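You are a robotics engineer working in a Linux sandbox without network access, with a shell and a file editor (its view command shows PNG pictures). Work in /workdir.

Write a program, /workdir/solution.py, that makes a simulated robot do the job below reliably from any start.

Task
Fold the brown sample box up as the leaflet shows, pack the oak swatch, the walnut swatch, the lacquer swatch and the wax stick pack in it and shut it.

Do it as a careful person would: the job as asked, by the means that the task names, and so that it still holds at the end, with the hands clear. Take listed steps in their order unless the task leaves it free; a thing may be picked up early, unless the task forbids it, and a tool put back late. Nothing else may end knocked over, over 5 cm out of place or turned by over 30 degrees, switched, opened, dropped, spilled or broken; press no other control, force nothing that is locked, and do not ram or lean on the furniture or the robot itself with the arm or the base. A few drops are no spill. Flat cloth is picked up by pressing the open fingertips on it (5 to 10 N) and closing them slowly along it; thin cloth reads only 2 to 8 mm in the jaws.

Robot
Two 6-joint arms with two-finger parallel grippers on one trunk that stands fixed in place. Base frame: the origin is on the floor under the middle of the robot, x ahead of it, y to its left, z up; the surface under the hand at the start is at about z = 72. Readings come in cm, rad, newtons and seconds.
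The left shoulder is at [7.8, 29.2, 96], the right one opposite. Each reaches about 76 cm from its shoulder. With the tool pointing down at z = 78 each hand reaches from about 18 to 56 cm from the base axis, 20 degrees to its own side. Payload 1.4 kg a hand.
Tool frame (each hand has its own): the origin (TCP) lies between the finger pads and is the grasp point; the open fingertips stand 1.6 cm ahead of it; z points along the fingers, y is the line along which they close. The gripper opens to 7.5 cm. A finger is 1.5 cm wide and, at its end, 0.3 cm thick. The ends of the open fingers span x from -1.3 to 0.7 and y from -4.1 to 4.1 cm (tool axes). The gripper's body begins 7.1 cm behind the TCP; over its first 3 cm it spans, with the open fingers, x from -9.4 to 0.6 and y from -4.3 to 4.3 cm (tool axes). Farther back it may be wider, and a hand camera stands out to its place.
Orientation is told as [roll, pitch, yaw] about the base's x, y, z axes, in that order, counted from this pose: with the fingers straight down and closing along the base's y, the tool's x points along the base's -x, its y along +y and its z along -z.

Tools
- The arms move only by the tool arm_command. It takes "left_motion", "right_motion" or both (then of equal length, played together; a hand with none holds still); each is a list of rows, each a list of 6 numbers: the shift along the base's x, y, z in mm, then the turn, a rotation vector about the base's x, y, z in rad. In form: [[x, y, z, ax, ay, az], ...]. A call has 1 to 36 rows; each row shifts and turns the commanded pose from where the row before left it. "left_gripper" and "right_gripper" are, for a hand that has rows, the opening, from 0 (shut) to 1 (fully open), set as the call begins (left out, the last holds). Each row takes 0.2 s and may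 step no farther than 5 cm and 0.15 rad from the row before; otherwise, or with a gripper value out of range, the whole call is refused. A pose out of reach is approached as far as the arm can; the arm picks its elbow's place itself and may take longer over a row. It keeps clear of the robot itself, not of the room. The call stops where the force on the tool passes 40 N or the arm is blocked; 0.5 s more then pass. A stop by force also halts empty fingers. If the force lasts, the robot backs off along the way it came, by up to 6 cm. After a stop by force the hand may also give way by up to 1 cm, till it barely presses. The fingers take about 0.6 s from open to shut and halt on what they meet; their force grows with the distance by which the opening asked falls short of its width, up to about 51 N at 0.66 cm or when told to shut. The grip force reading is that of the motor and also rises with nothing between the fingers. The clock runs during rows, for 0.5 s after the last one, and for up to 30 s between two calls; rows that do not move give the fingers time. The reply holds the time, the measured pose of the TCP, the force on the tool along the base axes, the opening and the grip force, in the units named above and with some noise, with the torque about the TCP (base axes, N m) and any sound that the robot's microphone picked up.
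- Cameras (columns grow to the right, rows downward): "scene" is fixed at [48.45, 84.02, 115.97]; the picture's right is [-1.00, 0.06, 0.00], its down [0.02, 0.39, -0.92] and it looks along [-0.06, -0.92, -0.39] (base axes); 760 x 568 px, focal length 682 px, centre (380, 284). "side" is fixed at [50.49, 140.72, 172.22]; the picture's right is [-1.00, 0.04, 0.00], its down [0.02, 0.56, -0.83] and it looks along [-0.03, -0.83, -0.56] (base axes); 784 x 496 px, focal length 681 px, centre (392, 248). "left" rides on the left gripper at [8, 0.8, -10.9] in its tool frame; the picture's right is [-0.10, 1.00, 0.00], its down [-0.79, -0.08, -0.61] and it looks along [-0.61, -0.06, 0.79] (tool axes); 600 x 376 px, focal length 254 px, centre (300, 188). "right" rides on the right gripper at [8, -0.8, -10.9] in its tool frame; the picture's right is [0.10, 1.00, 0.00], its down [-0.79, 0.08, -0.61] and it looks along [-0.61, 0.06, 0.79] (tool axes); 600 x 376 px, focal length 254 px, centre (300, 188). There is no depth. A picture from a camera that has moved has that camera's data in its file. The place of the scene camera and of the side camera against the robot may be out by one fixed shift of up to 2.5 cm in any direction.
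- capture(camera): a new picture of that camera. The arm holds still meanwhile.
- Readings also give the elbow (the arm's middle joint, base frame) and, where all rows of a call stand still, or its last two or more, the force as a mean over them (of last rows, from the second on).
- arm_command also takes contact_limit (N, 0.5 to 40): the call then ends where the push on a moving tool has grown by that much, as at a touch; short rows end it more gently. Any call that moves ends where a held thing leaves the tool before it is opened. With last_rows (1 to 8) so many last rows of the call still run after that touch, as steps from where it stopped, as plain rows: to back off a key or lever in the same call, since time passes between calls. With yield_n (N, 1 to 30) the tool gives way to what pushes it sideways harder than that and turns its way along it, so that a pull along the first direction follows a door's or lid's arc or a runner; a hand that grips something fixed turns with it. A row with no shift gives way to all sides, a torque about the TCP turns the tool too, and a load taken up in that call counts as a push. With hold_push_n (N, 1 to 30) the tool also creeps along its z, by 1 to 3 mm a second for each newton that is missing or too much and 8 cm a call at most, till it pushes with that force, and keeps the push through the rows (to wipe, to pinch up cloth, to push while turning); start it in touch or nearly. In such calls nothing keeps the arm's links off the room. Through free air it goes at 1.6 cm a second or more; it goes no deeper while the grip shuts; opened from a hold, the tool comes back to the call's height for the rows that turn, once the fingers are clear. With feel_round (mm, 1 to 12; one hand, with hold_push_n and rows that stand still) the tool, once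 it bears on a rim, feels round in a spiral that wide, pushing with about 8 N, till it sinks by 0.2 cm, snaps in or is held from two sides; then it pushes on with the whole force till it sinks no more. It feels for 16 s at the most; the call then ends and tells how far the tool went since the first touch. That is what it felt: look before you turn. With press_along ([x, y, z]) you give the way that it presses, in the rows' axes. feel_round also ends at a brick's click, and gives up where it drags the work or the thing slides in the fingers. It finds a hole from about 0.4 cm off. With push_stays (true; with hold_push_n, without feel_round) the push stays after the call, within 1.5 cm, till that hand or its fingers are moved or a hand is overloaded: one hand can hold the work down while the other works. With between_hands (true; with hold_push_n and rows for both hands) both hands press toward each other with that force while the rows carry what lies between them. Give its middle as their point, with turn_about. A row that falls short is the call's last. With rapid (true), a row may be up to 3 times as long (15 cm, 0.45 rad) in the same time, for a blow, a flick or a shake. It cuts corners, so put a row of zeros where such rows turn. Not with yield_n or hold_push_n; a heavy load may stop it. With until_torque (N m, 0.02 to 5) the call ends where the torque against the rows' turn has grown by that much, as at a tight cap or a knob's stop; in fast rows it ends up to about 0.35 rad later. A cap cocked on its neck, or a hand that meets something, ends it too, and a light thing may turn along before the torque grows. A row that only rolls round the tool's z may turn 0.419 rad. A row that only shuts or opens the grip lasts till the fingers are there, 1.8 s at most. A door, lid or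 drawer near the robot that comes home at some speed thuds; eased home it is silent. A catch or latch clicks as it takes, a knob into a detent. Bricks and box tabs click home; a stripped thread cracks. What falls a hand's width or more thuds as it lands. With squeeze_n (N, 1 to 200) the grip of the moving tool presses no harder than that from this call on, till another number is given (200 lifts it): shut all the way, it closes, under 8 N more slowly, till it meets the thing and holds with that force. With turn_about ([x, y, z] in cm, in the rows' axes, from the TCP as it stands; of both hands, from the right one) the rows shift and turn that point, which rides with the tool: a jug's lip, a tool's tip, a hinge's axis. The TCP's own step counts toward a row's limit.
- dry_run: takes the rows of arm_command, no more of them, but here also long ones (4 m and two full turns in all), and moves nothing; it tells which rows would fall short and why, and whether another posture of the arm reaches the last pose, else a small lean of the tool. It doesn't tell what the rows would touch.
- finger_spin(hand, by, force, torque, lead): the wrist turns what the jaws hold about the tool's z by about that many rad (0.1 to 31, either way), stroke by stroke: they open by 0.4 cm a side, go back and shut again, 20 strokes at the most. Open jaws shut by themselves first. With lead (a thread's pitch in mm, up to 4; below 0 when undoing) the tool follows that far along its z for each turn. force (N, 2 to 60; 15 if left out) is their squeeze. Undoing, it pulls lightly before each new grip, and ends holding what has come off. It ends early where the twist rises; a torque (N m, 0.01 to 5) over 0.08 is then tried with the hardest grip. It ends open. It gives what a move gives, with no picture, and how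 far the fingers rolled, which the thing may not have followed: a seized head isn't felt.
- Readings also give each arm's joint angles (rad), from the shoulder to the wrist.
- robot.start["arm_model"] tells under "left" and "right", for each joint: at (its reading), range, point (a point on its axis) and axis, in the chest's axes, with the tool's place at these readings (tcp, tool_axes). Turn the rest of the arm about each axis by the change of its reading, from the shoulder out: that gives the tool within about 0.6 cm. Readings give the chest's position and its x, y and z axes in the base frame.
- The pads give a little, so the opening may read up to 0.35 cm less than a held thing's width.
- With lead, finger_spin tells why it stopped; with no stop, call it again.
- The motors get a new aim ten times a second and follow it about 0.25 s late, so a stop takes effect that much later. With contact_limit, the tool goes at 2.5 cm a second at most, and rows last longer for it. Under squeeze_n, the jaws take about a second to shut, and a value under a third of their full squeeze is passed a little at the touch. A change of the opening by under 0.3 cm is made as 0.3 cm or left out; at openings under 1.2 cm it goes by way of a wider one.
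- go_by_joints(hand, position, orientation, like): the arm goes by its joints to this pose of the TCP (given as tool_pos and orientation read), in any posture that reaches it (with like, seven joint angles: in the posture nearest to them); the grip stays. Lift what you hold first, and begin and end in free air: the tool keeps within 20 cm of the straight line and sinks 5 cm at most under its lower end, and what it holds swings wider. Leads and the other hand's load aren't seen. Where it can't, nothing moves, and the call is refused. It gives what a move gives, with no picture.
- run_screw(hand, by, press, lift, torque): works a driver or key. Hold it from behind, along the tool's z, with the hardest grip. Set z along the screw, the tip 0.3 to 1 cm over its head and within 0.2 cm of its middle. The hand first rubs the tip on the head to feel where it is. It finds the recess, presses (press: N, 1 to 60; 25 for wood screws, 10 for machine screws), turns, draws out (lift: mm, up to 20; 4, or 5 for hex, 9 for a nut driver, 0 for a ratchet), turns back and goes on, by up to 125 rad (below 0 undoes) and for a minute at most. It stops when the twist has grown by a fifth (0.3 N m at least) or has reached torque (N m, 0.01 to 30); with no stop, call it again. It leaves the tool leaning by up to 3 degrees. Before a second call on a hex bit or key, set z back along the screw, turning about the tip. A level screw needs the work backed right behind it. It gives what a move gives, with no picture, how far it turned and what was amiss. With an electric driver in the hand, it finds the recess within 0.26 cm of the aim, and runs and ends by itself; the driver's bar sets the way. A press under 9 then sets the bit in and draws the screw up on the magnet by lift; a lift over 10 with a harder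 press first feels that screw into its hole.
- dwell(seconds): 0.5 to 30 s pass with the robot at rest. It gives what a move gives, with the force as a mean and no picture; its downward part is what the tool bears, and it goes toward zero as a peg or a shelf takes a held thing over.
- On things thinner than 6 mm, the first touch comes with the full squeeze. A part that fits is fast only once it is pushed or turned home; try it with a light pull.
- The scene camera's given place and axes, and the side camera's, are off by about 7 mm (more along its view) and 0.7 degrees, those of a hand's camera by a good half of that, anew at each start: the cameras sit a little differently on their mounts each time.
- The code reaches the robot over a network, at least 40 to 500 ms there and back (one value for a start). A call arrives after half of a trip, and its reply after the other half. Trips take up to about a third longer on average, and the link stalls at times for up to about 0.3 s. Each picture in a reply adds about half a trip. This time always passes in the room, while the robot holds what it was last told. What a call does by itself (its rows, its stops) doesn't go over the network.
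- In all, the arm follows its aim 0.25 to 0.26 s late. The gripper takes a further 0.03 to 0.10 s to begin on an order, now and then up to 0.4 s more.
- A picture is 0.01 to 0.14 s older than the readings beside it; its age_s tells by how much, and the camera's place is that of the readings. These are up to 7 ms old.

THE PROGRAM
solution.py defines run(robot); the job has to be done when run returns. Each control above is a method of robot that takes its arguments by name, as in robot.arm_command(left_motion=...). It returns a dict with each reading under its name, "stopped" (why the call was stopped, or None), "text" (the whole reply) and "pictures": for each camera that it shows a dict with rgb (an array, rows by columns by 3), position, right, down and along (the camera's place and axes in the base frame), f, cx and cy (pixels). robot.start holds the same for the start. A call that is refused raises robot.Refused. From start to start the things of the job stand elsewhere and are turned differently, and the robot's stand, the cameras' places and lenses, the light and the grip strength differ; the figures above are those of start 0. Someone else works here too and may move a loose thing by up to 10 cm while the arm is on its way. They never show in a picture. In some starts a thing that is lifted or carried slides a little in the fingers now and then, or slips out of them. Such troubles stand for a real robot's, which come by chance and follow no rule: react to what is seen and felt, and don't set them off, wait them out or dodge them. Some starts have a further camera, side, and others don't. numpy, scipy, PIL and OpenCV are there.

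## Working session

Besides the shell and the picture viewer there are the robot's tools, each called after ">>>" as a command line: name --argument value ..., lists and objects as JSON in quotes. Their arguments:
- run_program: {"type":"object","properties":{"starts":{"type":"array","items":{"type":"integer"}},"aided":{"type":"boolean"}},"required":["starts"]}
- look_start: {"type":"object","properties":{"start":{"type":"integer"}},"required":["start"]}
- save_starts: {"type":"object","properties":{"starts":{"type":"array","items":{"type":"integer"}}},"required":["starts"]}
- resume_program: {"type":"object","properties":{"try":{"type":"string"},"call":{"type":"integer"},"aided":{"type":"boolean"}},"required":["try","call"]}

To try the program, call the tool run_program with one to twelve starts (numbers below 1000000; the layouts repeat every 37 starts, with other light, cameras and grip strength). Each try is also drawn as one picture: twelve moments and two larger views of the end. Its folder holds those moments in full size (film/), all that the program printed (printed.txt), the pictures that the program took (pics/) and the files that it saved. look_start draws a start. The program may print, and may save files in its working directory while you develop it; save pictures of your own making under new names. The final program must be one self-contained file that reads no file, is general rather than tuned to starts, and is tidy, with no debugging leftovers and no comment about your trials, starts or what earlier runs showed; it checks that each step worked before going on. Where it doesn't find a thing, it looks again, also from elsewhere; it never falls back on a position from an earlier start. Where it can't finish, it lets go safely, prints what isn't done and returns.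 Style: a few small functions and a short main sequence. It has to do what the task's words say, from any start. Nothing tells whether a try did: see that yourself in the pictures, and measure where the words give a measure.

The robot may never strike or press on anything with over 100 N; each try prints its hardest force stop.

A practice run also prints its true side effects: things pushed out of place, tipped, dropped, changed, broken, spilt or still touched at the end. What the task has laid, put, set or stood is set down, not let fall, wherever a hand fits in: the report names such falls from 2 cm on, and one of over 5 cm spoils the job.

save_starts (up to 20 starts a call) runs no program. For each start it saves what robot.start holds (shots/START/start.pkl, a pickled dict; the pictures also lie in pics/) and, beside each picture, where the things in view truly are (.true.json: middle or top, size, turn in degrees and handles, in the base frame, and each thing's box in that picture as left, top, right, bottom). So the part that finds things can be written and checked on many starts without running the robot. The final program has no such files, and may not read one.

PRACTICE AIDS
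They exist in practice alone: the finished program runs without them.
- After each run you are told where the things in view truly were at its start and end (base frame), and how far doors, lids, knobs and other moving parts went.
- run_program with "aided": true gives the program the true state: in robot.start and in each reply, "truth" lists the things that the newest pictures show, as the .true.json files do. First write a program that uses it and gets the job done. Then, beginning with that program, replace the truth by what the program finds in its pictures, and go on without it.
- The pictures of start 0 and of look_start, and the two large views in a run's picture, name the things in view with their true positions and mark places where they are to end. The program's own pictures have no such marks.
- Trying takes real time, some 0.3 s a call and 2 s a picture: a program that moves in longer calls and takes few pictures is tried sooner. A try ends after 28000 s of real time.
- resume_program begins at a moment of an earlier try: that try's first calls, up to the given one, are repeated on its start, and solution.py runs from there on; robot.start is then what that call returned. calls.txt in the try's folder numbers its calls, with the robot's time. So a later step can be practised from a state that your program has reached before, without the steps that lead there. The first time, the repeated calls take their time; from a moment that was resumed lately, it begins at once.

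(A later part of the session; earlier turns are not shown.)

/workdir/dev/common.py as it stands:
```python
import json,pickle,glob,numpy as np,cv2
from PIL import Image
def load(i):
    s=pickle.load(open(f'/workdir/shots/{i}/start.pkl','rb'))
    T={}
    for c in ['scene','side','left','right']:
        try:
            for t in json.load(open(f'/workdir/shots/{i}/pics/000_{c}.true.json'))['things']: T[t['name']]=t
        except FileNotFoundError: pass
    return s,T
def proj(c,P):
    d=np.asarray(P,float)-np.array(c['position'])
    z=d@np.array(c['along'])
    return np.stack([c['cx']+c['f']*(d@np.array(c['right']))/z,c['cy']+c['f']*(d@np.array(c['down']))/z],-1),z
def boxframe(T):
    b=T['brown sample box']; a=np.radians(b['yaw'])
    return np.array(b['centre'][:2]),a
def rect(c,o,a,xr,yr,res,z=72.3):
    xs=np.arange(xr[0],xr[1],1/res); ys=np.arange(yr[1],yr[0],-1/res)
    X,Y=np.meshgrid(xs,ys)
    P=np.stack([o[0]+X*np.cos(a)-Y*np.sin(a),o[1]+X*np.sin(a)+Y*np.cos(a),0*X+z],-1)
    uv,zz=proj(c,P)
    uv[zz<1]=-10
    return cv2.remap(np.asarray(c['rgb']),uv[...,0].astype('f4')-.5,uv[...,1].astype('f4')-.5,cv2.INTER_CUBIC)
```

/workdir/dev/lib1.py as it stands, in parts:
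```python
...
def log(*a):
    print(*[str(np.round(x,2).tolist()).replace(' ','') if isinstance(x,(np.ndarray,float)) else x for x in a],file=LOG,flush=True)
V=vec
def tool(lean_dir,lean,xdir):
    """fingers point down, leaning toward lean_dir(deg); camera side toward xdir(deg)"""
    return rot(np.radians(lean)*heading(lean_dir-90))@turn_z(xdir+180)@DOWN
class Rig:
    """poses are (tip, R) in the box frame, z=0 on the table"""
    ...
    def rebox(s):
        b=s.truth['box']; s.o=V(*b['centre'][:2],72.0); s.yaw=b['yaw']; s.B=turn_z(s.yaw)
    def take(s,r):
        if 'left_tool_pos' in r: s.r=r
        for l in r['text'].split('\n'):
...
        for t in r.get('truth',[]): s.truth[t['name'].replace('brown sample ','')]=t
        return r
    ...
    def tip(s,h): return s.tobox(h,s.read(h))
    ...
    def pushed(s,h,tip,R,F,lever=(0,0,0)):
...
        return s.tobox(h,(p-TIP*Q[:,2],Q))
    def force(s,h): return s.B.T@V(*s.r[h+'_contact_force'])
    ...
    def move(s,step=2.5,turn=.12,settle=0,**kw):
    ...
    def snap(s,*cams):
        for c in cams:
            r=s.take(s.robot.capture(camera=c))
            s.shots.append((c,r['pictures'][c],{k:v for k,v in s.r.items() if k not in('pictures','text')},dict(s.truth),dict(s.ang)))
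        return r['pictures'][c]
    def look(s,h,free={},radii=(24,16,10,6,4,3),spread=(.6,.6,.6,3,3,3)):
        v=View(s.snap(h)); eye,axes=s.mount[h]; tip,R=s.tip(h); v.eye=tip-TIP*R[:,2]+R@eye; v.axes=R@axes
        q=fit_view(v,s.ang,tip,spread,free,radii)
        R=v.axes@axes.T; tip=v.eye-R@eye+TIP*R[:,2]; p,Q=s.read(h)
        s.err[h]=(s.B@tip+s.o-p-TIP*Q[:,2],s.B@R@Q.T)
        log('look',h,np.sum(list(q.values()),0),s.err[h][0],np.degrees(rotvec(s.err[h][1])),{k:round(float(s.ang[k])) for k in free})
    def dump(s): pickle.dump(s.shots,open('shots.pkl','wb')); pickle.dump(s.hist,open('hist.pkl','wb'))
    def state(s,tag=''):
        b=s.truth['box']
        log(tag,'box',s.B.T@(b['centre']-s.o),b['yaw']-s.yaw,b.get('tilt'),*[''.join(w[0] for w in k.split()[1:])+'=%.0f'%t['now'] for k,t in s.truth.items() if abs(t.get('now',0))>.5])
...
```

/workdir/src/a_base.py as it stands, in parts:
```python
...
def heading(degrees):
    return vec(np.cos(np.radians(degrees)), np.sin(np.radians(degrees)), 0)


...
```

```bash
cd /workdir; cat src/a_base.py src/b_model.py src/c_view.py src/d_kin.py
```

```text
import cv2
import numpy as np
from scipy.ndimage import map_coordinates
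from scipy.spatial.transform import Rotation

HANDS = ("left", "right")
DOWN = np.diag([-1.0, 1.0, -1.0])
UP = np.array([0.0, 0.0, 1.0])
TIP = 1.6
CARD = 0.3


def vec(*values):
    return np.array(values, float)


def unit(v):
    return v / np.maximum(np.linalg.norm(v, axis=-1, keepdims=True), 1e-9)


def rot(v):
    angle = float(np.sqrt(v[0] ** 2 + v[1] ** 2 + v[2] ** 2))
    if angle < 1e-12:
        return np.eye(3)
    k = np.array([[0, -v[2], v[1]], [v[2], 0, -v[0]], [-v[1], v[0], 0]]) / angle
    return np.eye(3) + np.sin(angle) * k + (1 - np.cos(angle)) * k @ k


def rotvec(matrix):
    return Rotation.from_matrix(matrix).as_rotvec()


def turn_z(degrees):
    return rot([0, 0, np.radians(degrees)])


def heading(degrees):
    return vec(np.cos(np.radians(degrees)), np.sin(np.radians(degrees)), 0)


def wrap(degrees, period=360):
    return (degrees + period / 2) % period - period / 2


# ---- The box: panels in the flat blank's frame (cm; x to its right, y to the lid) ----

def mirrored(half):
    return half + [(-x, y) for x, y in half[::-1]]


def make_panels():
    """name: (parent, point on the hinge, outward direction, outline)."""
    panels = {
        "floor": (None, (0, 0), (0, 1), mirrored([(8.65, -7.66), (8.65, 7.66)])),
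        "front": ("floor", (0, -7.66), (0, -1), mirrored([(8.75, -12.36), (8.75, -7.66)])),
        "top": ("front", (0, -12.36), (0, -1), mirrored([(8.35, -13.04), (8.35, -12.36)])),
        "inner": ("top", (0, -13.04), (0, -1), mirrored([
            (3.0, -17.55), (3.15, -17.85), (6.3, -17.85), (6.45, -17.55), (8.02, -17.55), (8.35, -13.04)])),
        "back": ("floor", (0, 7.66), (0, 1), mirrored([(8.5, 7.66), (8.5, 12.38)])),
        "lid": ("back", (0, 12.38), (0, 1), mirrored([(8.15, 12.38), (8.15, 26.65)])),
        "tuck": ("lid", (0, 26.65), (0, 1), mirrored([(7.75, 26.65), (6.55, 30.6)]))}
    for tag, s in (("R", 1), ("L", -1)):
        for name, parent, point, out, outline in (
                ("side", "floor", (8.65, 0), (1, 0), [(8.65, -7.33), (13.35, -7.33), (13.35, 7.33), (8.65, 7.33)]),
                ("fear", "side" + tag, (11, -7.33), (0, -1),
                 [(8.95, -13.3), (12.05, -13.3), (13.17, -11.4), (13.17, -7.33), (8.95, -7.33)]),
                ("bear", "side" + tag, (11, 7.33), (0, 1),
                 [(8.95, 7.33), (13.17, 7.33), (13.17, 10.85), (12.05, 12.75), (8.95, 12.75)]),
                ("wing", "lid", (8.15, 19.5), (1, 0),
                 [(8.15, 13.0), (9.15, 13.3), (10.1, 14.05), (11.1, 15.35), (12.08, 17.05), (12.08, 24.5), (8.15, 25.95)])):
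            panels[name + tag] = (parent, (s * point[0], point[1]), (s * out[0], out[1]),
                                  [(s * x, y) for x, y in outline][::s])
    return {name: (parent, vec(*point, CARD / 2), vec(*out, 0), np.array(outline, float))
            for name, (parent, point, out, outline) in panels.items()}


PANELS = make_panels()
NAMES = list(PANELS)
HINGES = NAMES[1:]
SLOTS = [np.array([(s * 2.9, -7.28), (s * 2.9, -6.76), (s * 6.6, -6.76), (s * 6.6, -7.28)][::s]) for s in (1, -1)]


def panel_frames(angles):
    """Each panel's turn and shift in the box frame, for hinge angles in degrees."""
    frames = {"floor": (np.eye(3), np.zeros(3))}
    for name in HINGES:
        parent, point, out, _ = PANELS[name]
        turn, shift = frames[parent]
        fold = rot(vec(out[1], -out[0], 0) * np.radians(angles[name]))
        frames[name] = (turn @ fold, shift + turn @ (point - fold @ point))
    return frames


def inside(outline, points):
    x, y = points[..., 0, None], points[..., 1, None]
    a, b = outline, np.roll(outline, -1, 0)
    rise = np.where(a[:, 1] == b[:, 1], 1e-9, b[:, 1] - a[:, 1])
    crossed = ((a[:, 1] > y) != (b[:, 1] > y)) & (x < a[:, 0] + (y - a[:, 1]) * (b[:, 0] - a[:, 0]) / rise)
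    return crossed.sum(-1) % 2 == 1


def make_rim():
    """Points along all panel edges: panel, place, outward normal, and whether the edge is a cut."""
    rim = []
    loops = [(i, PANELS[name][3]) for i, name in enumerate(NAMES)] + [(0, slot) for slot in SLOTS]
    for index, outline in loops:
        for a, b in zip(outline, np.roll(outline, -1, 0)):
            length = np.linalg.norm(b - a)
            if length < 0.9:
                continue
            normal = vec(b[1] - a[1], a[0] - b[0]) / length
            for t in np.linspace(0.35 / length, 1 - 0.35 / length, int(length * 2)):
                point = a + t * (b - a)
                joined = any(inside(p[3], point + 0.05 * normal) for i, p in enumerate(PANELS.values()) if i != index)
                rim.append((index, *point, CARD / 2, *normal, 0, not joined))
    rim = np.array(rim)
    return rim[:, 0].astype(int), rim[:, 1:4], rim[:, 4:7], rim[:, 7] > 0


RIM_PANEL, RIM_POINT, RIM_NORMAL, RIM_CUT = make_rim()


def card_depths(frames, eye, points):
    """For each panel, where the rays from the eye through the points meet it (1 is at the point)."""
    depths = np.full((len(NAMES), len(points)), np.inf)
    for i, name in enumerate(NAMES):
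        turn, shift = frames[name]
        start, ray = (eye - shift) @ turn, (points - eye) @ turn
        face = CARD if start[2] > CARD / 2 else 0.0
        t = (face - start[2]) / np.where(ray[:, 2] == 0, 1e-9, ray[:, 2])
        spot = start + t[:, None] * ray
        hit = (t > 0) & inside(PANELS[name][3], spot)
        if i == 0:
            hit &= ~(inside(SLOTS[0], spot) | inside(SLOTS[1], spot))
        depths[i, hit] = t[hit]
    return depths


def visible_edges(angles, eye):
    """Places where, seen from the eye, brown card borders on a dark cut edge or on the background.

    Returns the panels, the points, the edges' directions, and directions that lead off the brown.
    """
    frames = panel_frames(angles)
    turns = np.array([frames[name][0] for name in NAMES])[RIM_PANEL]
    shifts = np.array([frames[name][1] for name in NAMES])[RIM_PANEL]
    middle = np.einsum("nij,nj->ni", turns, RIM_POINT) + shifts
    out = np.einsum("nij,nj->ni", turns, RIM_NORMAL)
    along = np.cross(turns[:, :, 2], out)
    view = unit(eye - middle)
    facing = (view * turns[:, :, 2]).sum(1)
    face = turns[:, :, 2] * np.sign(facing)[:, None]
    across = unit(np.cross(along, view))
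    across *= np.sign((across * out).sum(1))[:, None]
    near, far = middle + face * CARD / 2, middle - face * CARD / 2
    reach = np.linalg.norm(eye - middle, axis=1)
    cut_shows = RIM_CUT & (CARD * (view * out).sum(1) / reach > 0.004)
    near = np.where(RIM_CUT[:, None], near, middle + across * CARD / 2)
    outer = np.where(cut_shows[:, None], far, near)
    own = RIM_PANEL[None] == np.arange(len(NAMES))[:, None]
    depths = np.where(own, np.inf, card_depths(frames, eye, near - across * 0.1)).min(0)
    shown = depths > 1 - 0.25 / reach
    behind = np.where(own & (RIM_PANEL > 0), np.inf, card_depths(frames, eye, outer + across * 0.1)).min(0)
    first = shown & (np.abs(facing) > 0.1) & (cut_shows | np.isinf(behind))
    second = shown & cut_shows & np.isfinite(behind) & (behind > 1)
    return (np.r_[RIM_PANEL[first], RIM_PANEL[second]], np.r_[near[first], far[second]],
            np.r_[along[first], along[second]], np.r_[across[first], -across[second]])


def carried_by(hinge):
    """Which panels turn with a hinge."""
    moved = {hinge}
    for name in HINGES:
        if PANELS[name][0] in moved:
            moved.add(name)
    return np.array([name in moved for name in NAMES])


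CARRIED = {hinge: carried_by(hinge) for hinge in HINGES}


# ---- Pictures ----

class View:
    """One picture with its camera; eye and axes are in whatever frame the caller sets."""

    def __init__(self, picture):
        self.rgb = np.asarray(picture["rgb"])
        self.eye = vec(*picture["position"])
        u, _, v = np.linalg.svd(np.array([picture["right"], picture["down"], picture["along"]]).T)
        self.axes = u @ v
        self.f, self.centre = picture["f"], vec(picture["cx"], picture["cy"])
        colour = self.rgb.astype(np.float32)
        self.brown = cv2.GaussianBlur(colour[..., 0] - colour[..., 2], (0, 0), 0.6)
        self.level = max(float(np.percentile(self.brown, 97)), 25.0)
        bright = colour.max(2)
        dark = (bright < 0.42 * np.percentile(bright, 90)) & (self.brown < 0.22 * self.level)
        thick = cv2.morphologyEx(dark.astype(np.uint8), cv2.MORPH_OPEN, np.ones((9, 9)))
        self.masked = cv2.dilate(thick, np.ones((9, 9)))

    def pixels(self, points):
        local = (points - self.eye) @ self.axes
        return local[..., :2] / np.maximum(local[..., 2:], 0.5) * self.f + self.centre

    def rays(self, pixels):
        flat = (np.asarray(pixels, float) - self.centre) / self.f
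        return np.concatenate([flat, np.ones_like(flat[..., :1])], -1) @ self.axes.T

    def on_plane(self, pixels, z):
        rays = self.rays(pixels)
        return self.eye + rays * ((z - self.eye[2]) / rays[..., 2])[..., None]

    def shift(self, step, about):
        turn = rot(step[3:])
        self.eye, self.axes = about + turn @ (self.eye - about) + step[:3], turn @ self.axes


def sample(image, pixels, order=1, outside=0.0):
    return map_coordinates(image, [pixels[..., 1] - 0.5, pixels[..., 0] - 0.5], order=order, cval=outside)


def edge_profiles(view, angles, radius):
    """How strongly brown ends at each offset across each edge that the model predicts."""
    panel, points, along, across = visible_edges(angles, view.eye)
    at = view.pixels(points)
    tangent = unit(view.pixels(points + 0.05 * along) - at)
    normal = np.c_[tangent[:, 1], -tangent[:, 0]]
    normal *= np.sign(((view.pixels(points + 0.05 * across) - at) * normal).sum(1))[:, None]
    keep = (sample(view.masked, at, 0, 1) == 0) & ((points - view.eye) @ view.axes[:, 2] > 2)
    panel, points, at, normal, tangent = panel[keep], points[keep], at[keep], normal[keep], tangent[keep]
    offsets = np.arange(-radius - 1, radius + 1.01, 0.5)
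    line = at[:, None] + offsets[None, :, None] * normal[:, None]
    values = sum(sample(view.brown, line + k * tangent[:, None]) for k in (-1.5, 0, 1.5)) / 3
    drop = (values[:, :-4] - values[:, 4:]) / view.level
    drop *= sample(view.masked, line[:, 2:-2], 0, 1) == 0
    return panel, points, at, normal, offsets[2:-2], np.clip(drop, 0, None)


def match_edges(view, angles, radius):
    panel, points, at, normal, offsets, drop = edge_profiles(view, angles, radius)
    score = np.minimum(drop, 0.3 + 0.3 * drop) * (1 - 0.5 * (offsets / (radius + 0.5)) ** 2)
    best = score.argmax(1)
    near = np.abs(offsets[None] - offsets[best][:, None]) <= 1.0
    weights = near * drop ** 2 + 1e-9 * near
    return panel, points, at, normal, (weights * offsets).sum(1) / weights.sum(1), drop[np.arange(len(best)), best] > 0.1


def fit_view(view, angles, about, spread, free, radii):
    """Move the view (about a point) and the free hinges until the model's edges lie on the picture's.

    spread: how far the view may be off (three in cm, three in degrees); free: the same for hinges.
    """
    prior = 1 / np.r_[spread[:3], np.radians(spread[3:]), np.radians(list(free.values()))] ** 2
    total = np.zeros(len(prior))
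    for radius in radii:
        panel, points, at, normal, offset, found = match_edges(view, angles, radius)
        if found.sum() < 8:
            break
        frames = panel_frames(angles)
        motions = [np.broadcast_to(-axis, points.shape) for axis in np.eye(3)]
        motions += [-np.cross(axis, points - about - total[:3]) for axis in np.eye(3)]
        for name in free:
            turn, shift = frames[name]
            _, point, out, _ = PANELS[name]
            motions.append(np.cross(turn @ vec(out[1], -out[0], 0), points - turn @ point - shift) * CARRIED[name][panel, None])
        jacobian = np.stack([((view.pixels(points + 1e-4 * m) - at) * normal).sum(1) * 1e4 for m in motions], 1)
        step, noise = np.zeros(len(prior)), max(radius / 4, 0.8)
        for scale in (3, 2, 1.5, 1, 1, 1):
            weight = found / (1 + ((offset - jacobian @ step) / (scale * noise)) ** 2) / (2 * noise) ** 2
            step = np.linalg.solve(jacobian.T @ (jacobian * weight[:, None]) + np.diag(prior),
                                   jacobian.T @ (weight * offset) - prior * total)
        view.shift(step[:6], about + total[:3])
        for name, change in zip(free, step[6:]):
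            angles[name] += np.degrees(change)
        total += step
    panel, _, _, _, offset, found = match_edges(view, angles, 4)
    good = found & (np.abs(offset) < 1.6)
    return {name: (int(good[panel == i].sum()), int((panel == i).sum())) for i, name in enumerate(NAMES)}


def finger_tips(pictures):
    """Pixels of the two open fingertips, from pictures with different backgrounds."""
    bright = np.max([np.asarray(p["rgb"]).max(2) for p in pictures], 0).astype(np.float32)
    tips = []
    for column, lean in ((230, -1), (370, 1)):
        patch = cv2.resize(bright[130:220, column - 45:column + 45], None, fx=4, fy=4, interpolation=cv2.INTER_LINEAR)
        seed = (330, 180 + lean * 60)
        finger = np.median(patch[seed[0] - 10:seed[0] + 10, seed[1] - 10:seed[1] + 10])
        dark = (patch < 0.55 * finger + 0.45 * np.percentile(patch[:200], 50)).astype(np.uint8)
        _, labels = cv2.connectedComponents(cv2.morphologyEx(dark, cv2.MORPH_OPEN, cv2.getStructuringElement(cv2.MORPH_ELLIPSE, (15, 15))))
        rows, columns = np.nonzero(labels == labels[seed])
        top = rows.min()
        tips.append((column - 45 + (columns[rows < top + 10].mean() + 0.5) / 4, 130 + top / 4))
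    return np.array(tips)


def camera_mount(pictures, tool):
    """The hand camera's place and axes in the tool frame, set so that it sees the fingertips where they are."""
    view = View(pictures[0])
    view.eye, view.axes = (view.eye - tool[0]) @ tool[1], tool[1].T @ view.axes
    rays = unit(view.rays(finger_tips(pictures)))
    across = [np.eye(3) - np.outer(ray, ray) for ray in rays]
    tips = [vec(0.5, -3.97, TIP), vec(0.5, 3.97, TIP)]
    eye = np.linalg.solve(sum(across), sum(a @ tip for a, tip in zip(across, tips)))
    return (eye if np.linalg.norm(eye - view.eye) < 1.8 else view.eye), view.axes


# ---- Arm kinematics ----

JOINTS = [0, 1, 3, 4, 5, 6]
STIFFNESS = vec(80, 80, 80, 10, 10, 10)


class Kinematics:
    def __init__(self, start, hand):
        model, chest = start["arm_model"][hand], vec(*start["chest position"])
        self.zero = np.array(model["at"])[JOINTS]
        self.limits = np.array(model["range"])[JOINTS]
        self.points = np.array(model["point"])[JOINTS] + chest
        self.axes = unit(np.array(model["axis"])[JOINTS])
        self.tool = np.array(model["tool_axes"]).T
        self.tip = vec(*model["tcp"]) + chest + TIP * self.tool[:, 2]

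    def forward(self, joints):
        """The fingertip's place, the tool's axes, the Jacobian there, and points on the joints."""
        turn, shift, points, axes = np.eye(3), np.zeros(3), [], []
        for point, axis, change in zip(self.points, self.axes, joints - self.zero):
            points.append(turn @ point + shift)
            axes.append(turn @ axis)
            own = rot(axis * change)
            turn, shift = turn @ own, shift + turn @ (point - own @ point)
        tip, points, axes = turn @ self.tip + shift, np.array(points), np.array(axes)
        return tip, turn @ self.tool, np.r_[np.cross(axes, tip - points).T, axes.T], points

    def inverse(self, tip, axes, joints):
        """Joint angles for a pose, and by how much (cm) they miss it."""
        for _ in range(30):
            at, turned, jacobian, _ = self.forward(joints)
            miss = np.r_[tip - at, 20 * rotvec(axes @ turned.T)]
            if np.linalg.norm(miss) < 0.02:
                break
            jacobian[3:] *= 20
            step = np.linalg.solve(jacobian.T @ jacobian + 2 * np.eye(6), jacobian.T @ miss)
            joints = np.clip(joints + step / max(1, np.abs(step).max() / 0.4), *self.limits.T)
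        return joints, float(np.linalg.norm(miss))

    def pushing(self, tip, axes, joints, force, lever=(0, 0, 0)):
        """The pose to command so that the soft joints push with this force (N) from the given pose."""
        joints, _ = self.inverse(tip, axes, joints)
        at, turned, jacobian, _ = self.forward(joints)
        torque = (jacobian[:3].T @ force + jacobian[3:].T @ np.cross(lever, force)) / 100
        pushed, bent, _, _ = self.forward(joints + torque / STIFFNESS)
        return tip + pushed - at, bent @ turned.T @ axes
```

```bash
cd /workdir; cat dev/lib1.py dev/e7.py dev/mk dev/dbg.py dev/mont.py
```

```text
import pickle
LOG=open('log.txt','w')
def log(*a):
    print(*[str(np.round(x,2).tolist()).replace(' ','') if isinstance(x,(np.ndarray,float)) else x for x in a],file=LOG,flush=True)
V=vec
def tool(lean_dir,lean,xdir):
    """fingers point down, leaning toward lean_dir(deg); camera side toward xdir(deg)"""
    return rot(np.radians(lean)*heading(lean_dir-90))@turn_z(xdir+180)@DOWN
class Rig:
    """poses are (tip, R) in the box frame, z=0 on the table"""
    def __init__(s,robot):
        s.robot=robot; s.cmd={}; s.truth={}; s.shots=[]; s.hist=[]; s.mount={}; s.err={}; s.ang=dict.fromkeys(HINGES,0.)
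        s.take(robot.start); s.rebox(); s.kin={h:Kinematics(robot.start,h) for h in HANDS}
        for h in HANDS:
            s.cmd[h]=s.read(h); s.mount[h]=camera_mount([robot.start['pictures'][h]],s.read(h)); s.err[h]=(np.zeros(3),np.eye(3))
    def rebox(s):
        b=s.truth['box']; s.o=V(*b['centre'][:2],72.0); s.yaw=b['yaw']; s.B=turn_z(s.yaw)
    def take(s,r):
        if 'left_tool_pos' in r: s.r=r
        for l in r['text'].split('\n'):
            if not l.startswith(('t:','left_','right_','chest','taken','left joints','right joints','stopped in','stops so')): log('TXT',l)
        for t in r.get('truth',[]): s.truth[t['name'].replace('brown sample ','')]=t
        return r
    def read(s,h):
        return V(*s.r[h+'_tool_pos']),Rotation.from_euler('xyz',s.r[h+'_orientation']).as_matrix()@DOWN
    def tobox(s,h,pose):
        d,E=s.err[h]; return s.B.T@(pose[0]+TIP*pose[1][:,2]+d-s.o),s.B.T@E@pose[1]
    def tobase(s,h,tip,R):
        d,E=s.err[h]; R=E.T@s.B@R; return s.B@tip+s.o-d-TIP*R[:,2],R
    def tip(s,h): return s.tobox(h,s.read(h))
    def aim(s,h): return s.tobox(h,s.cmd[h])
    def pushed(s,h,tip,R,F,lever=(0,0,0)):
        p,Q=s.tobase(h,V(*tip),R); p,Q=s.kin[h].pushing(p+TIP*Q[:,2],Q,np.array(s.r[h+'_joint angles'])[JOINTS],s.B@V(*F),s.B@V(*lever))
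        return s.tobox(h,(p-TIP*Q[:,2],Q))
    def force(s,h): return s.B.T@V(*s.r[h+'_contact_force'])
    def rows(s,h,path,step,turn):
        p,R=s.cmd[h]; out=[]; last=s.aim(h)[1]
        for q,Q in path:
            last=last if Q is None else Q
            q,Q=s.tobase(h,V(*q),last)
            w=rotvec(Q@R.T); n=int(max(1,np.ceil(np.linalg.norm(q-p)/step),np.ceil(np.linalg.norm(w)/turn)))
            out+=[np.r_[(q-p)*10/n,w/n]]*n; p,R=q,Q
        return out
    def move(s,step=2.5,turn=.12,settle=0,**kw):
        rows={h:s.rows(h,kw.pop(h),step,turn) for h in HANDS if h in kw}
        n=max(map(len,rows.values()))+settle
        for h in rows: rows[h]+=[np.zeros(6)]*(n-len(rows[h]))
        for i in range(0,n,36):
            r=s.take(s.robot.arm_command(**{h+'_motion':[x.tolist() for x in v[i:i+36]] for h,v in rows.items()},**kw))
            for h,v in rows.items():
                p,R=s.cmd[h]; P=[(p,R)]
                for x in v[i:i+36]:
                    for k in range(10): p=p+x[:3]/100; R=rot(x[3:]/10)@R; P.append((p,R))
                s.cmd[h]=(p,R)
                if r['stopped']: s.cmd[h]=min(P,key=lambda c:np.linalg.norm(c[0]-s.read(h)[0]))
            s.hist.append((dict(s.cmd),{k:v for k,v in r.items() if k not in('pictures','text','truth')}))
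            if r['stopped']:
                if 'as much as was asked' not in r['stopped']: log('STOP',r['stopped'])
                break
        return r
    def servo(s,h,target,tol=.08,n=4):
        for _ in range(n):
            e=V(*target)-s.tip(h)[0]
            if np.abs(e).max()<tol: break
            s.move(**{h:[(s.aim(h)[0]+e,None)]})
    def snap(s,*cams):
        for c in cams:
            r=s.take(s.robot.capture(camera=c))
            s.shots.append((c,r['pictures'][c],{k:v for k,v in s.r.items() if k not in('pictures','text')},dict(s.truth),dict(s.ang)))
        return r['pictures'][c]
    def look(s,h,free={},radii=(24,16,10,6,4,3),spread=(.6,.6,.6,3,3,3)):
        v=View(s.snap(h)); eye,axes=s.mount[h]; tip,R=s.tip(h); v.eye=tip-TIP*R[:,2]+R@eye; v.axes=R@axes
        q=fit_view(v,s.ang,tip,spread,free,radii)
        R=v.axes@axes.T; tip=v.eye-R@eye+TIP*R[:,2]; p,Q=s.read(h)
        s.err[h]=(s.B@tip+s.o-p-TIP*Q[:,2],s.B@R@Q.T)
        log('look',h,np.sum(list(q.values()),0),s.err[h][0],np.degrees(rotvec(s.err[h][1])),{k:round(float(s.ang[k])) for k in free})
    def dump(s): pickle.dump(s.shots,open('shots.pkl','wb')); pickle.dump(s.hist,open('hist.pkl','wb'))
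    def state(s,tag=''):
        b=s.truth['box']
        log(tag,'box',s.B.T@(b['centre']-s.o),b['yaw']-s.yaw,b.get('tilt'),*[''.join(w[0] for w in k.split()[1:])+'=%.0f'%t['now'] for k,t in s.truth.items() if abs(t.get('now',0))>.5])
    def where(s,h,tag=''):
        log(tag,h[0],'tip',s.tip(h)[0],'lag',s.aim(h)[0]-s.tip(h)[0],'F',s.force(h).round(0),*[''.join(w[0] for w in k.split()[1:])+'=%.0f'%t['now'] for k,t in s.truth.items() if abs(t.get('now',0))>.5])
def run(robot):
    g=Rig(robot)
    RL=tool(87,20,-93); Y=0
    def pose(px,lam,w,P,z=.3):
        R=tool(180,lam,-90); u=R[:,1]*np.sign(R[0,1]); off=(w/2+.15)*u
        return g.pushed('right',V(px,Y,z)+off,R,(0,0,-P),-off)
    def show(tag):
        t,R=g.tip('right'); u=R[:,1]*np.sign(R[0,1]); w=g.r['right_gripper_width']
        log(tag,'in',t-(w/2+.15)*u,'out',t+w/2*u,'w',w,g.r['right_grasp_force'],g.force('right').round(0),g.truth['box right side']['now'])
    g.move(left=[((-8,-25,20),RL)],right=[pose(6.3,3,7.5,0,8),pose(6.3,3,7.5,0,2)],left_gripper=0); g.look('right')
    g.move(right=[pose(6.3,3,7.5,0,.6),pose(6.3,3,7.5,20)],step=.4,settle=2); show('down')
    g.move(right=[pose(6.3,3,7,20)],right_gripper=0,squeeze_n=12,settle=8); show('shut'); g.snap('right')
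    w=g.r['right_gripper_width']; t,R=g.tip('right'); px=(t-(w/2+.15)*R[:,1]*np.sign(R[0,1]))[0]
    for lam in (0,-3,-6,-10,-15,-20,-25,-30):
        g.move(right=[pose(px,lam,g.r['right_gripper_width'],20)],turn=.03,settle=1); show(lam)
    g.snap('right','scene'); g.state()
    g.move(right=[pose(px,-30,7,5)],right_gripper=1,settle=3); show('open')
    g.move(right=[((10,0,8),tool(180,0,-90))]); g.state()
    RR=tool(180,20,-90); off=3.8*RR[:,1]*np.sign(RR[0,1])
    def arc(a,r,e=0):
        a=np.radians(a); return V(8.65+r*np.cos(a)+e*np.sin(a),0,.15+r*np.sin(a)-e*np.cos(a))-off
    g.move(left=[((-6,-3,12),RL),((-6,-3,3),RL)],right=[(arc(45,8),RR),(arc(8,6),RR)]); g.look('left')
    g.move(left=[((-6,-3,1),RL),g.pushed('left',(-6,-3,.4),RL,(0,0,-13))],step=.7,settle=2); g.where('left')
    g.look('right',{'sideR':40})
    g.move(right=[(arc(3,5.5),RR),(arc(5,4.5),RR),(arc(20,4),RR),(arc(40,3.8,.15),RR)],step=.5); show('under')
    for a in (60,75,90,105,120,135):
        g.move(right=[(arc(a-20,3.6,.15),RR),(arc(a-10,3.6,.15),RR),(arc(a,3.6,.15),RR)],step=.5,settle=2); show(a); log(g.aim('right')[0]-g.tip('right')[0])
        g.move(right=[(arc(a-20,3.6,.15),RR),(arc(a-40,3.6,.3),RR),(arc(20,3.6,.4),RR)],step=1,settle=2); g.state('  back')
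    g.take(robot.dwell(seconds=10)); g.state('10s')
    g.take(robot.dwell(seconds=30)); g.state('40s')
    g.snap('right','scene')
    g.dump()
#!/bin/bash
cd /workdir; cat src/a_*.py src/b_*.py src/c_*.py src/d_*.py dev/lib1.py "$@" > solution.py; python3 -m py_compile solution.py
import sys; sys.path.insert(0,'/workdir/dev')
from common import *
import glob
for f in sorted(glob.glob('/workdir/src/[a-y]_*.py')): exec(compile(open(f).read(),f,'exec'))
def draw(v,angles,sc=1):
    im=cv2.resize(v.rgb,None,fx=sc,fy=sc,interpolation=cv2.INTER_CUBIC)
    panel,points,at,normal,off,found=match_edges(v,angles,4)
    for a,o,f in zip(at,off,found): cv2.circle(im,(int(a[0]*sc),int(a[1]*sc)),1,(0,255,0) if f and abs(o)<1.6 else (255,0,0),-1)
    return im
def grid(ims,cols,fn='/tmp/m.png'):
    h=max(i.shape[0] for i in ims);w=max(i.shape[1] for i in ims)
    W=np.zeros((h*((len(ims)+cols-1)//cols),w*cols,3),'u1')
    for k,i in enumerate(ims): W[h*(k//cols):h*(k//cols)+i.shape[0],w*(k%cols):w*(k%cols)+i.shape[1]]=i
    Image.fromarray(W).save(fn)
def readpose(r,h): return vec(*r[h+'_tool_pos']),Rotation.from_euler('xyz',r[h+'_orientation']).as_matrix()@DOWN
np.set_printoptions(precision=2,suppress=True,linewidth=200)
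import sys,glob
from PIL import Image
# mont.py cols scale files[:crop]...
cols=int(sys.argv[1]); sc=float(sys.argv[2]); ims=[]
for a in sys.argv[3:]:
    f,_,c=a.partition(':')
    for ff in sorted(glob.glob(f)):
        im=Image.open(ff).convert('RGB')
        if c: im=im.crop(tuple(map(int,c.split(','))))
        ims.append(im.resize((int(im.width*sc),int(im.height*sc)),Image.LANCZOS))
w=max(i.width for i in ims);h=max(i.height for i in ims)
W=Image.new('RGB',(w*cols,h*((len(ims)+cols-1)//cols)))
for k,i in enumerate(ims): W.paste(i,(w*(k%cols),h*(k//cols)))
W.save('/tmp/m.png'); print(W.size,len(ims))
```

View /workdir/start0/pics/000_scene.png

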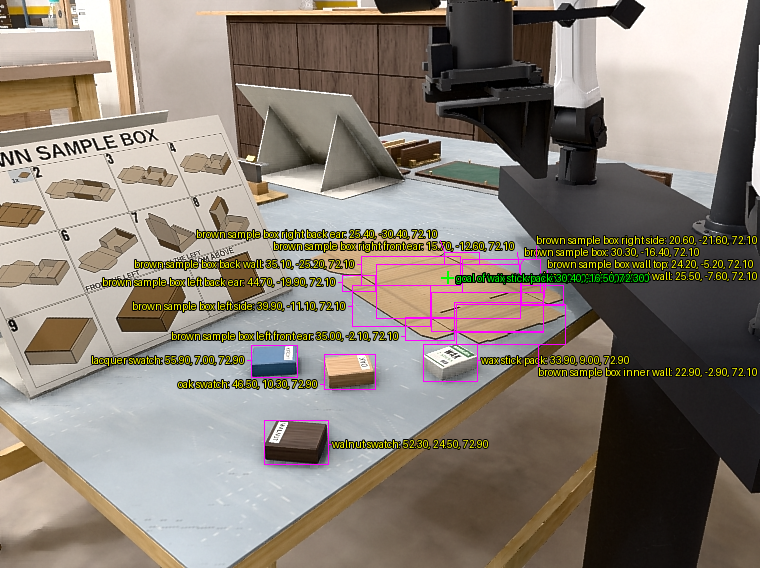

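```bash
cd /workdir; ls runs runs/013_start34 runs/013_start34/film runs/013_start34/pics; cat runs/013_start34/log.txt; cat dev/e6.py; cat dev/common.py dev/top.py
```

```text
runs:
003_start0
004_start0
005_start18
006_start34
007_start34
008_start34
009_start34
010_start34
011_start34
012_start34
013_start34

runs/013_start34:
calls.txt
film
film.png
hist.pkl
log.txt
pics
printed.txt
shots.pkl
solution.py

runs/013_start34/film:
00_0s.png
01_10s.png
02_22s.png
03_23s.png
04_31s.png
05_46s.png
06_51s.png
07_64s.png
08_70s.png
09_84s.png
10_115s.png
11_115s.png

runs/013_start34/pics:
000_left.json
000_left.png
000_right.json
000_right.png
000_scene.json
000_scene.png
000_side.json
000_side.png
002_right.json
002_right.png
006_right.json
006_right.png
017_right.json
017_right.png
018_scene.json
018_scene.png
023_left.json
023_left.png
025_right.json
025_right.png
049_right.json
049_right.png
050_scene.json
050_scene.png
look right [163,176] [0.34,0.04,0.2] [1.27,-0.92,-3.72] {}
down in [6.9,-0.1,0.21] out [14.55,-0.1,0.02] w 7.5 0.0 [1.0,-0.0,21.0] 0.0
shut in [7.11,-0.08,0.19] out [13.59,-0.1,-0.02] w 6.33 11.7 [2.0,0.0,21.0] 0.2
0 in [7.11,-0.09,0.25] out [13.59,-0.1,0.21] w 6.33 10.9 [1.0,1.0,20.0] 2.3
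-3 in [7.08,-0.03,0.26] out [13.52,-0.04,0.53] w 6.3 10.4 [3.0,1.0,20.0] 6.1
-6 in [7.08,-0.03,0.34] out [13.48,-0.04,0.92] w 6.28 9.0 [3.0,0.0,20.0] 10.1
-10 in [7.35,0.09,0.43] out [11.95,0.06,1.13] w 4.5 0.0 [-1.0,1.0,21.0] 0.1
-15 in [7.47,0.2,0.49] out [9.75,0.17,1.03] w 2.2 0.0 [-1.0,-1.0,20.0] 0.1
-20 in [7.46,0.28,0.57] out [7.6,0.28,0.62] w 0.0 15.1 [0.0,0.0,21.0] 0.1
-25 in [7.31,0.27,0.63] out [7.44,0.26,0.69] w 0.0 15.3 [2.0,1.0,22.0] 0.1
-30 in [7.24,0.27,0.72] out [7.37,0.27,0.79] w 0.0 15.2 [1.0,0.0,22.0] 0.1
 box [0.43,0.12,0.1] 0.0 0
open in [7.43,0.18,0.98] out [13.88,0.27,4.98] w 7.45 0.1 [-0.0,1.0,9.0] 0.1
 box [0.36,0.05,0.2] 0.0 0
look left [176,186] [0.27,1.0,-0.29] [0.72,0.92,-0.53] {}
 l tip [-6.03,-3.73,0.19] lag [-0.02,-4.95,-5.53] F [-0.0,0.0,12.0]
look right [160,175] [0.45,0.32,0.5] [1.59,-0.18,-3.39] {'sideR': 2}
under in [4.63,-0.18,4.74] out [11.8,-0.19,2.15] w 7.47 0.0 [0.0,-0.0,0.0] 0.1
60 in [3.52,-0.2,5.46] out [10.68,-0.21,2.87] w 7.47 0.0 [0.0,0.0,-1.0] 0.1
[-0.16,0.21,0.35]
  back box [0.36,0.05,0.1] 0.0 0
75 in [2.55,-0.16,6.05] out [9.7,-0.16,3.43] w 7.47 0.1 [1.0,-1.0,-1.0] 0.1
[-0.04,0.16,0.17]
  back box [0.36,0.05,0.1] 0.0 0
90 in [1.47,0.01,6.45] out [8.61,0.02,3.79] w 7.47 0.0 [1.0,-0.0,1.0] 0.1
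[0.12,-0.02,-0.05]
  back box [0.36,0.05,0.1] 0.0 0
105 in [0.55,-0.02,6.41] out [7.69,-0.01,3.75] w 7.47 0.0 [1.0,0.0,0.0] 0.1
[0.1,0.01,-0.09]
  back box [0.36,0.05,0.1] 0.0 0
120 in [-0.36,-0.04,6.04] out [6.79,-0.03,3.39] w 7.47 0.1 [0.0,0.0,-0.0] 0.1
[0.12,0.04,-0.04]
  back box [0.36,0.05,0.1] 0.0 0
135 in [-1.03,-0.13,5.38] out [6.13,-0.13,2.77] w 7.47 0.0 [1.0,1.0,0.0] 0.1
[0.02,0.13,0.05]
  back box [0.36,0.05,0.1] 0.0 0
10s box [0.36,0.05,0.1] 0.0 0
40s box [0.36,0.05,0.1] 0.0 0
def run(robot):
    g=Rig(robot)
    RL=tool(87,35,-93)
    g.move(left=[((-2,-3,12),RL),((-2,-3,3),RL)],right=[((14,2,10),tool(180,20,-90))],left_gripper=0)
    g.look('left')
    g.move(left=[((-2,-3,1),RL),g.pushed('left',(-2,-3,.6),RL,(0,0,-4)),g.pushed('left',(-2,-3,.6),RL,(0,0,-13))],step=1,settle=2); g.where('left'); hp=g.tip('left')[0]
    HL=lambda f: [g.pushed('left',hp,RL,(f,0,-13))]
    for lean,push in ((20,8),(40,8),(5,8),(20,12)):
        log('---',lean,push)
        RR=tool(180,lean,-90); off=3.8*RR[:,1]*np.sign(RR[0,1])
        outer=lambda x,z: V(x,2,z)-off
        P=lambda p,F: g.pushed('right',p,RR,F,off)
        g.move(right=[(outer(15,8),RR),(outer(14.0,1.5),RR)]); g.look('right')
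        g.move(right=[(outer(13.6,.8),RR),P(outer(13.6,.05),(0,0,-1.5))],step=.4,settle=1)
        g.move(right=[P(outer(13.35,.05),(-push,0,0))],left=HL(push*.6),step=.7,settle=1)
        def show(tag):
            t,R=g.tip('right'); log(tag,t+3.8*R[:,1]*np.sign(R[0,1]),g.force('right').round(0),g.truth['box right side']['now'])
        show('edge')
        def arc(a,r,e=0):
            a=np.radians(a); return outer(8.65+r*np.cos(a)+e*np.sin(a),.1+r*np.sin(a)-e*np.cos(a))
        for a in (0,4,8,14,20,30,45):
            g.move(right=[P(arc(a,4.7),(-push+a/10,0,1.5))],step=.3,settle=1); show(a)
            if a>5 and g.truth['box right side']['now']<3: break
        g.state()
        if g.truth['box right side']['now']>20: break
        g.move(right=[(outer(14,6),RR)],left=HL(0))
    g.snap('right','scene'); g.state()
    if g.truth['box right side']['now']<20: return g.dump()
    g.move(right=[(arc(50,4,.15),RR)],left=HL(0))
    for a in (60,75,90,105,120):
        g.move(right=[(arc(a-10,3.4,.15),RR),(arc(a,3.4,.15),RR)],step=.5,settle=2); show(a)
        g.move(right=[(arc(a-20,3.4,.15),RR),(arc(a-40,3.4,.3),RR),(arc(30,3.4,.4),RR)],step=1,settle=2); show('  back')
    g.take(robot.dwell(seconds=10)); g.state('10s')
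    g.take(robot.dwell(seconds=30)); g.state('40s')
    g.snap('right','scene')
    g.dump()
import json,pickle,glob,numpy as np,cv2
from PIL import Image
def load(i):
    s=pickle.load(open(f'/workdir/shots/{i}/start.pkl','rb'))
    T={}
    for c in ['scene','side','left','right']:
        try:
            for t in json.load(open(f'/workdir/shots/{i}/pics/000_{c}.true.json'))['things']: T[t['name']]=t
        except FileNotFoundError: pass
    return s,T
def proj(c,P):
    d=np.asarray(P,float)-np.array(c['position'])
    z=d@np.array(c['along'])
    return np.stack([c['cx']+c['f']*(d@np.array(c['right']))/z,c['cy']+c['f']*(d@np.array(c['down']))/z],-1),z
def boxframe(T):
    b=T['brown sample box']; a=np.radians(b['yaw'])
    return np.array(b['centre'][:2]),a
def rect(c,o,a,xr,yr,res,z=72.3):
    xs=np.arange(xr[0],xr[1],1/res); ys=np.arange(yr[1],yr[0],-1/res)
    X,Y=np.meshgrid(xs,ys)
    P=np.stack([o[0]+X*np.cos(a)-Y*np.sin(a),o[1]+X*np.sin(a)+Y*np.cos(a),0*X+z],-1)
    uv,zz=proj(c,P)
    uv[zz<1]=-10
    return cv2.remap(np.asarray(c['rgb']),uv[...,0].astype('f4')-.5,uv[...,1].astype('f4')-.5,cv2.INTER_CUBIC)
import sys; sys.path.insert(0,'/workdir/dev')
from common import *
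ims=[]
for i in map(int,sys.argv[1:]):
    s,T=load(i)
    # x up, y left
    res=4
    im=rect(s['pictures']['side'],(0,0),-np.pi/2,(-50,70),(0,110),res,72.0).copy()
    def px(x,y): return (int((-y+50)*res),int((110-x)*res))
    for sy in (30,-30):
        cv2.circle(im,px(6,sy),4,(255,0,0),-1); cv2.circle(im,px(6,sy),55*res,(255,0,0),1)
    for x in range(0,110,10):
        for y in range(-70,50,10): cv2.circle(im,px(x,y),1,(0,0,255) if y else (0,160,0),-1)
    cv2.putText(im,str(i),(5,20),0,.7,(255,255,0),2)
    ims.append(im)
rows=[np.hstack(ims[k:k+4]) for k in range(0,len(ims),4)]
Image.fromarray(np.vstack(rows)).save('/tmp/m.png')
```

```bash
cd /workdir; cat > dev/e8.py <<'EOF'
def pinch(g,h,hinge,out,L,name,d,sq,P,xdir,angles,start_w=7.5):
    """hinge: point on the crease; out: heading of the flap; d: inner tip this far inside the crease"""
    o=heading(out); H=V(*hinge,0)
    def pose(p,lam,w,P,z=.3):
        R=tool(out+180,lam,xdir); u=R[:,1]*np.sign(R[:,1]@o); off=(w/2+.15)*u
        return g.pushed(h,V(p[0],p[1],z)+off,R,(0,0,-P),-off)
    def tips():
        t,R=g.tip(h); u=R[:,1]*np.sign(R[:,1]@o); w=g.r[h+'_gripper_width']
        return t-(w/2+.15)*u,t+w/2*u
    def show(tag):
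        a,b=tips(); th=g.truth['box '+name]['now']; bx=g.truth['box']
        log(tag,'in',V((a-H)@o,a[2]),'out',V((b-H)@o,b[2]),'cardz',float(L*np.sin(np.radians(th))),'w',g.r[h+'_gripper_width'],g.r[h+'_grasp_force'],g.force(h).round(0),th,(g.B.T@(bx['centre']-g.o))[:2])
        return th
    p=H+(L+.55-7.65)*o
    g.move(**{h:[pose(p,3,7.5,0,8),pose(p,3,7.5,0,2)],h+'_gripper':1}); g.look(h)
    g.move(**{h:[pose(p,3,7.5,0,.6),pose(p,3,7.5,P)]},step=.4,settle=2); show('down')
    g.move(**{h:[pose(p,3,7,P)],h+'_gripper':0},squeeze_n=sq,settle=8); show('shut')
    p=tips()[0]; top=0
    for lam in angles:
        g.move(**{h:[pose(p,-lam,g.r[h+'_gripper_width'],P)]},turn=.03,settle=1); th=show(lam)
        if th<top-3: break
        top=max(top,th)
    if th>12: g.snap(h,'scene')
    g.move(**{h:[pose(p,-lam,7,4)],h+'_gripper':1},settle=3); show('open')
    t,R=g.tip(h)
    g.move(**{h:[(t+V(0,0,8),R),(t+V(0,0,8),tool(0,0,xdir))]}); g.state('after')
    return th
def run(robot):
    g=Rig(robot)
    RL=tool(87,20,-93)
    g.move(left=[((-8,-25,20),RL)],right=[((10,0,10),tool(0,0,-90))],left_gripper=0)
    for sq,P in ((22,28),(35,30)):
        log('--- side',sq,P); g.rebox()
        if pinch(g,'right',(8.65,0),0,4.7,'right side',2,sq,P,-90,(0,2,4,6,8,10,13,16,20,25,30,35))>20: break
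    g.take(robot.dwell(seconds=20)); g.state('20s'); g.snap('scene'); g.state()
    g.dump()
EOF
dev/mk dev/e8.py
```

```text
(no output)
```

>>> run_program --starts '[34]' --aided true

```text
start 34: the program ran to its end; ended at 56 s after 23 calls; force stops 0; side effects: none; picture: runs/014_start34/film.png
truly, at the start (base frame, cm): brown sample box middle [45.2, -12.7, 72.1], turned -132.0 degrees; oak swatch middle [58.6, 12.5, 72.9], turned 31.0 degrees; brown sample box inside top [45.3, -12.8, 72.3], turned -132.0 degrees; walnut swatch middle [72.6, 20.4, 72.9], turned 53.0 degrees; lacquer swatch middle [65.1, -4.2, 72.9], turned 175.0 degrees; wax stick pack middle [71.1, 5.6, 72.9], turned -149.0 degrees; brown sample box right front ear middle [30.2, -13.9, 72.1], turned to -0.0 degrees (shut 90.0, open 0.0); brown sample box right side middle [37.8, -20.8, 72.1], turned to 0.0 degrees (shut 90.0, open 0.0); brown sample box front wall middle [37.8, -5.9, 72.1], turned to -0.0 degrees (shut 90.0, open 0.0); brown sample box wall top middle [35.8, -4.1, 72.1], turned to -0.0 degrees (shut 90.0, open 0.0); brown sample box inner wall middle [33.9, -2.4, 72.1], turned to 0.0 degrees (shut 90.0, open 0.0); brown sample box right back ear middle [45.2, -27.5, 72.1], turned to 0.0 degrees (shut 90.0, open 0.0); brown sample box back wall middle [52.6, -19.5, 72.1], turned to -0.0 degrees (shut 90.0, open 0.0); brown sample box left front ear middle [45.1, 2.3, 72.1], turned to -0.0 degrees (shut 90.0, open 0.0); brown sample box left side middle [52.6, -4.6, 72.1], turned to 0.0 degrees (shut 90.0, open 0.0); brown sample box left back ear middle [60.0, -11.3, 72.1], turned to 0.0 degrees (shut 90.0, open 0.0)
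truly, at the end (base frame, cm): brown sample box middle [45.1, -12.8, 72.2], turned -132.0 degrees; oak swatch middle [58.6, 12.5, 72.9], turned 31.0 degrees; brown sample box inside top [45.3, -12.9, 72.3], turned -132.0 degrees; walnut swatch middle [72.6, 20.4, 72.9], turned 53.0 degrees; lacquer swatch middle [65.1, -4.2, 72.9], turned 175.0 degrees; wax stick pack middle [71.1, 5.6, 72.9], turned -149.0 degrees; brown sample box right side middle [37.8, -20.9, 72.8], turned to 15.6 degrees (shut 90.0, open 0.0); brown sample box right back ear middle [45.2, -27.6, 72.8], turned to 0.0 degrees (shut 90.0, open 0.0); brown sample box right front ear middle [30.2, -14.0, 72.8], turned to 0.0 degrees (shut 90.0, open 0.0); brown sample box back wall middle [52.5, -19.5, 72.2], turned to 0.0 degrees (shut 90.0, open 0.0); brown sample box front wall middle [37.7, -6.0, 72.2], turned to 0.0 degrees (shut 90.0, open 0.0); brown sample box wall top middle [35.7, -4.2, 72.2], turned to -0.0 degrees (shut 90.0, open 0.0); brown sample box inner wall middle [33.8, -2.5, 72.2], turned to -0.0 degrees (shut 90.0, open 0.0); brown sample box right lid wing middle [53.1, -33.5, 72.2], turned to 0.0 degrees (shut 90.0, open 0.0); brown sample box left side middle [52.5, -4.6, 72.2], turned to 0.0 degrees (shut 90.0, open 0.0); brown sample box lid middle [59.6, -25.9, 72.2], turned to -0.0 degrees (shut 90.0, open 0.0)
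truly, parts that move: brown sample box right front ear turns from 90 (shut) to 0 (open) degrees: -0 at the start, -0 to 0.1 on the way, 0 at the end; brown sample box right side turns from 90 (shut) to 0 (open) degrees: 0 at the start, 0 to 39.6 on the way, 15.6 at the end; brown sample box front wall turns from 90 (shut) to 0 (open) degrees: -0 at the start, -0 to -0 on the way, 0 at the end; brown sample box wall top turns from 90 (shut) to 0 (open) degrees: -0 at the start, -0 to -0 on the way, -0 at the end; brown sample box inner wall turns from 90 (shut) to 0 (open) degrees: 0 at the start, 0 to 0 on the way, -0 at the end; brown sample box right back ear turns from 90 (shut) to 0 (open) degrees: 0 at the start, 0 to 0 on the way, 0 at the end; brown sample box back wall turns from 90 (shut) to 0 (open) degrees: -0 at the start, -0 to -0 on the way, 0 at the end; brown sample box left front ear turns from 90 (shut) to 0 (open) degrees: -0 at the start, -0 to -0 on the way, -0 at the end
```

```bash
cd /workdir; cat $(dev/last)/log.txt
```

```text
--- side 22 28
look right [161,176] [0.35,0.06,0.21] [1.25,-0.94,-3.7] {}
down in [-1.43,0.01] out [6.21,-0.13] cardz 0.0 w 7.5 0.1 [-0.0,-0.0,28.0] 0.0 [0.0,0.0]
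shut in [-1.22,0.01] out [5.28,-0.14] cardz 0.01 w 6.35 22.0 [2.0,-0.0,28.0] 0.1 [0.22,0.06]
0 in [-1.41,0.14] out [5.08,0.01] cardz 0.07 w 6.35 21.3 [1.0,1.0,24.0] 0.8 [0.22,0.06]
2 in [-1.42,0.18] out [5.08,0.26] cardz 0.28 w 6.35 20.5 [2.0,1.0,27.0] 3.4 [0.22,0.06]
4 in [-1.46,0.24] out [5.03,0.53] cardz 0.51 w 6.35 20.1 [2.0,0.0,27.0] 6.2 [0.22,0.06]
6 in [-1.51,0.24] out [4.95,0.71] cardz 0.69 w 6.33 19.7 [2.0,2.0,26.0] 8.4 [0.22,0.06]
8 in [-1.51,0.33] out [4.89,1.05] cardz 0.95 w 6.3 17.9 [2.0,1.0,28.0] 11.7 [0.22,0.06]
10 in [-1.51,0.33] out [4.85,1.28] cardz 1.18 w 6.28 21.4 [2.0,1.0,29.0] 14.5 [0.22,0.06]
13 in [-1.58,0.39] out [4.7,1.63] cardz 1.48 w 6.25 19.2 [3.0,1.0,29.0] 18.3 [0.22,0.06]
16 in [-0.89,0.45] out [4.64,1.95] cardz 1.75 w 5.58 13.0 [-0.0,1.0,28.0] 21.8 [0.22,0.06]
20 in [-0.05,0.6] out [4.3,2.25] cardz 1.88 w 4.5 10.8 [1.0,1.0,28.0] 23.6 [0.14,-0.01]
25 in [-0.05,0.7] out [3.94,2.68] cardz 2.29 w 4.3 21.4 [3.0,2.0,29.0] 29.1 [0.14,-0.01]
30 in [-0.08,0.83] out [3.61,3.13] cardz 2.69 w 4.2 21.8 [3.0,1.0,30.0] 34.9 [0.14,-0.01]
35 in [-0.21,0.84] out [3.28,3.44] cardz 3.0 w 4.2 21.9 [1.0,2.0,29.0] 39.6 [0.14,-0.01]
open in [-0.15,1.11] out [5.87,5.75] cardz 1.26 w 7.45 0.0 [1.0,2.0,6.0] 15.6 [0.14,-0.01]
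TXT right hand out of reach, approached as far as the arm can: row 4 (row 4: joint 4 at its end (1 is at the shoulder); short by 1.9 cm and 0.017 rad)
after box [0.14,-0.01,0.2] 0.0 0 rs=16
20s box [0.14,-0.01,0.2] 0.0 0 rs=16
 box [0.14,-0.01,0.2] 0.0 0 rs=16
```

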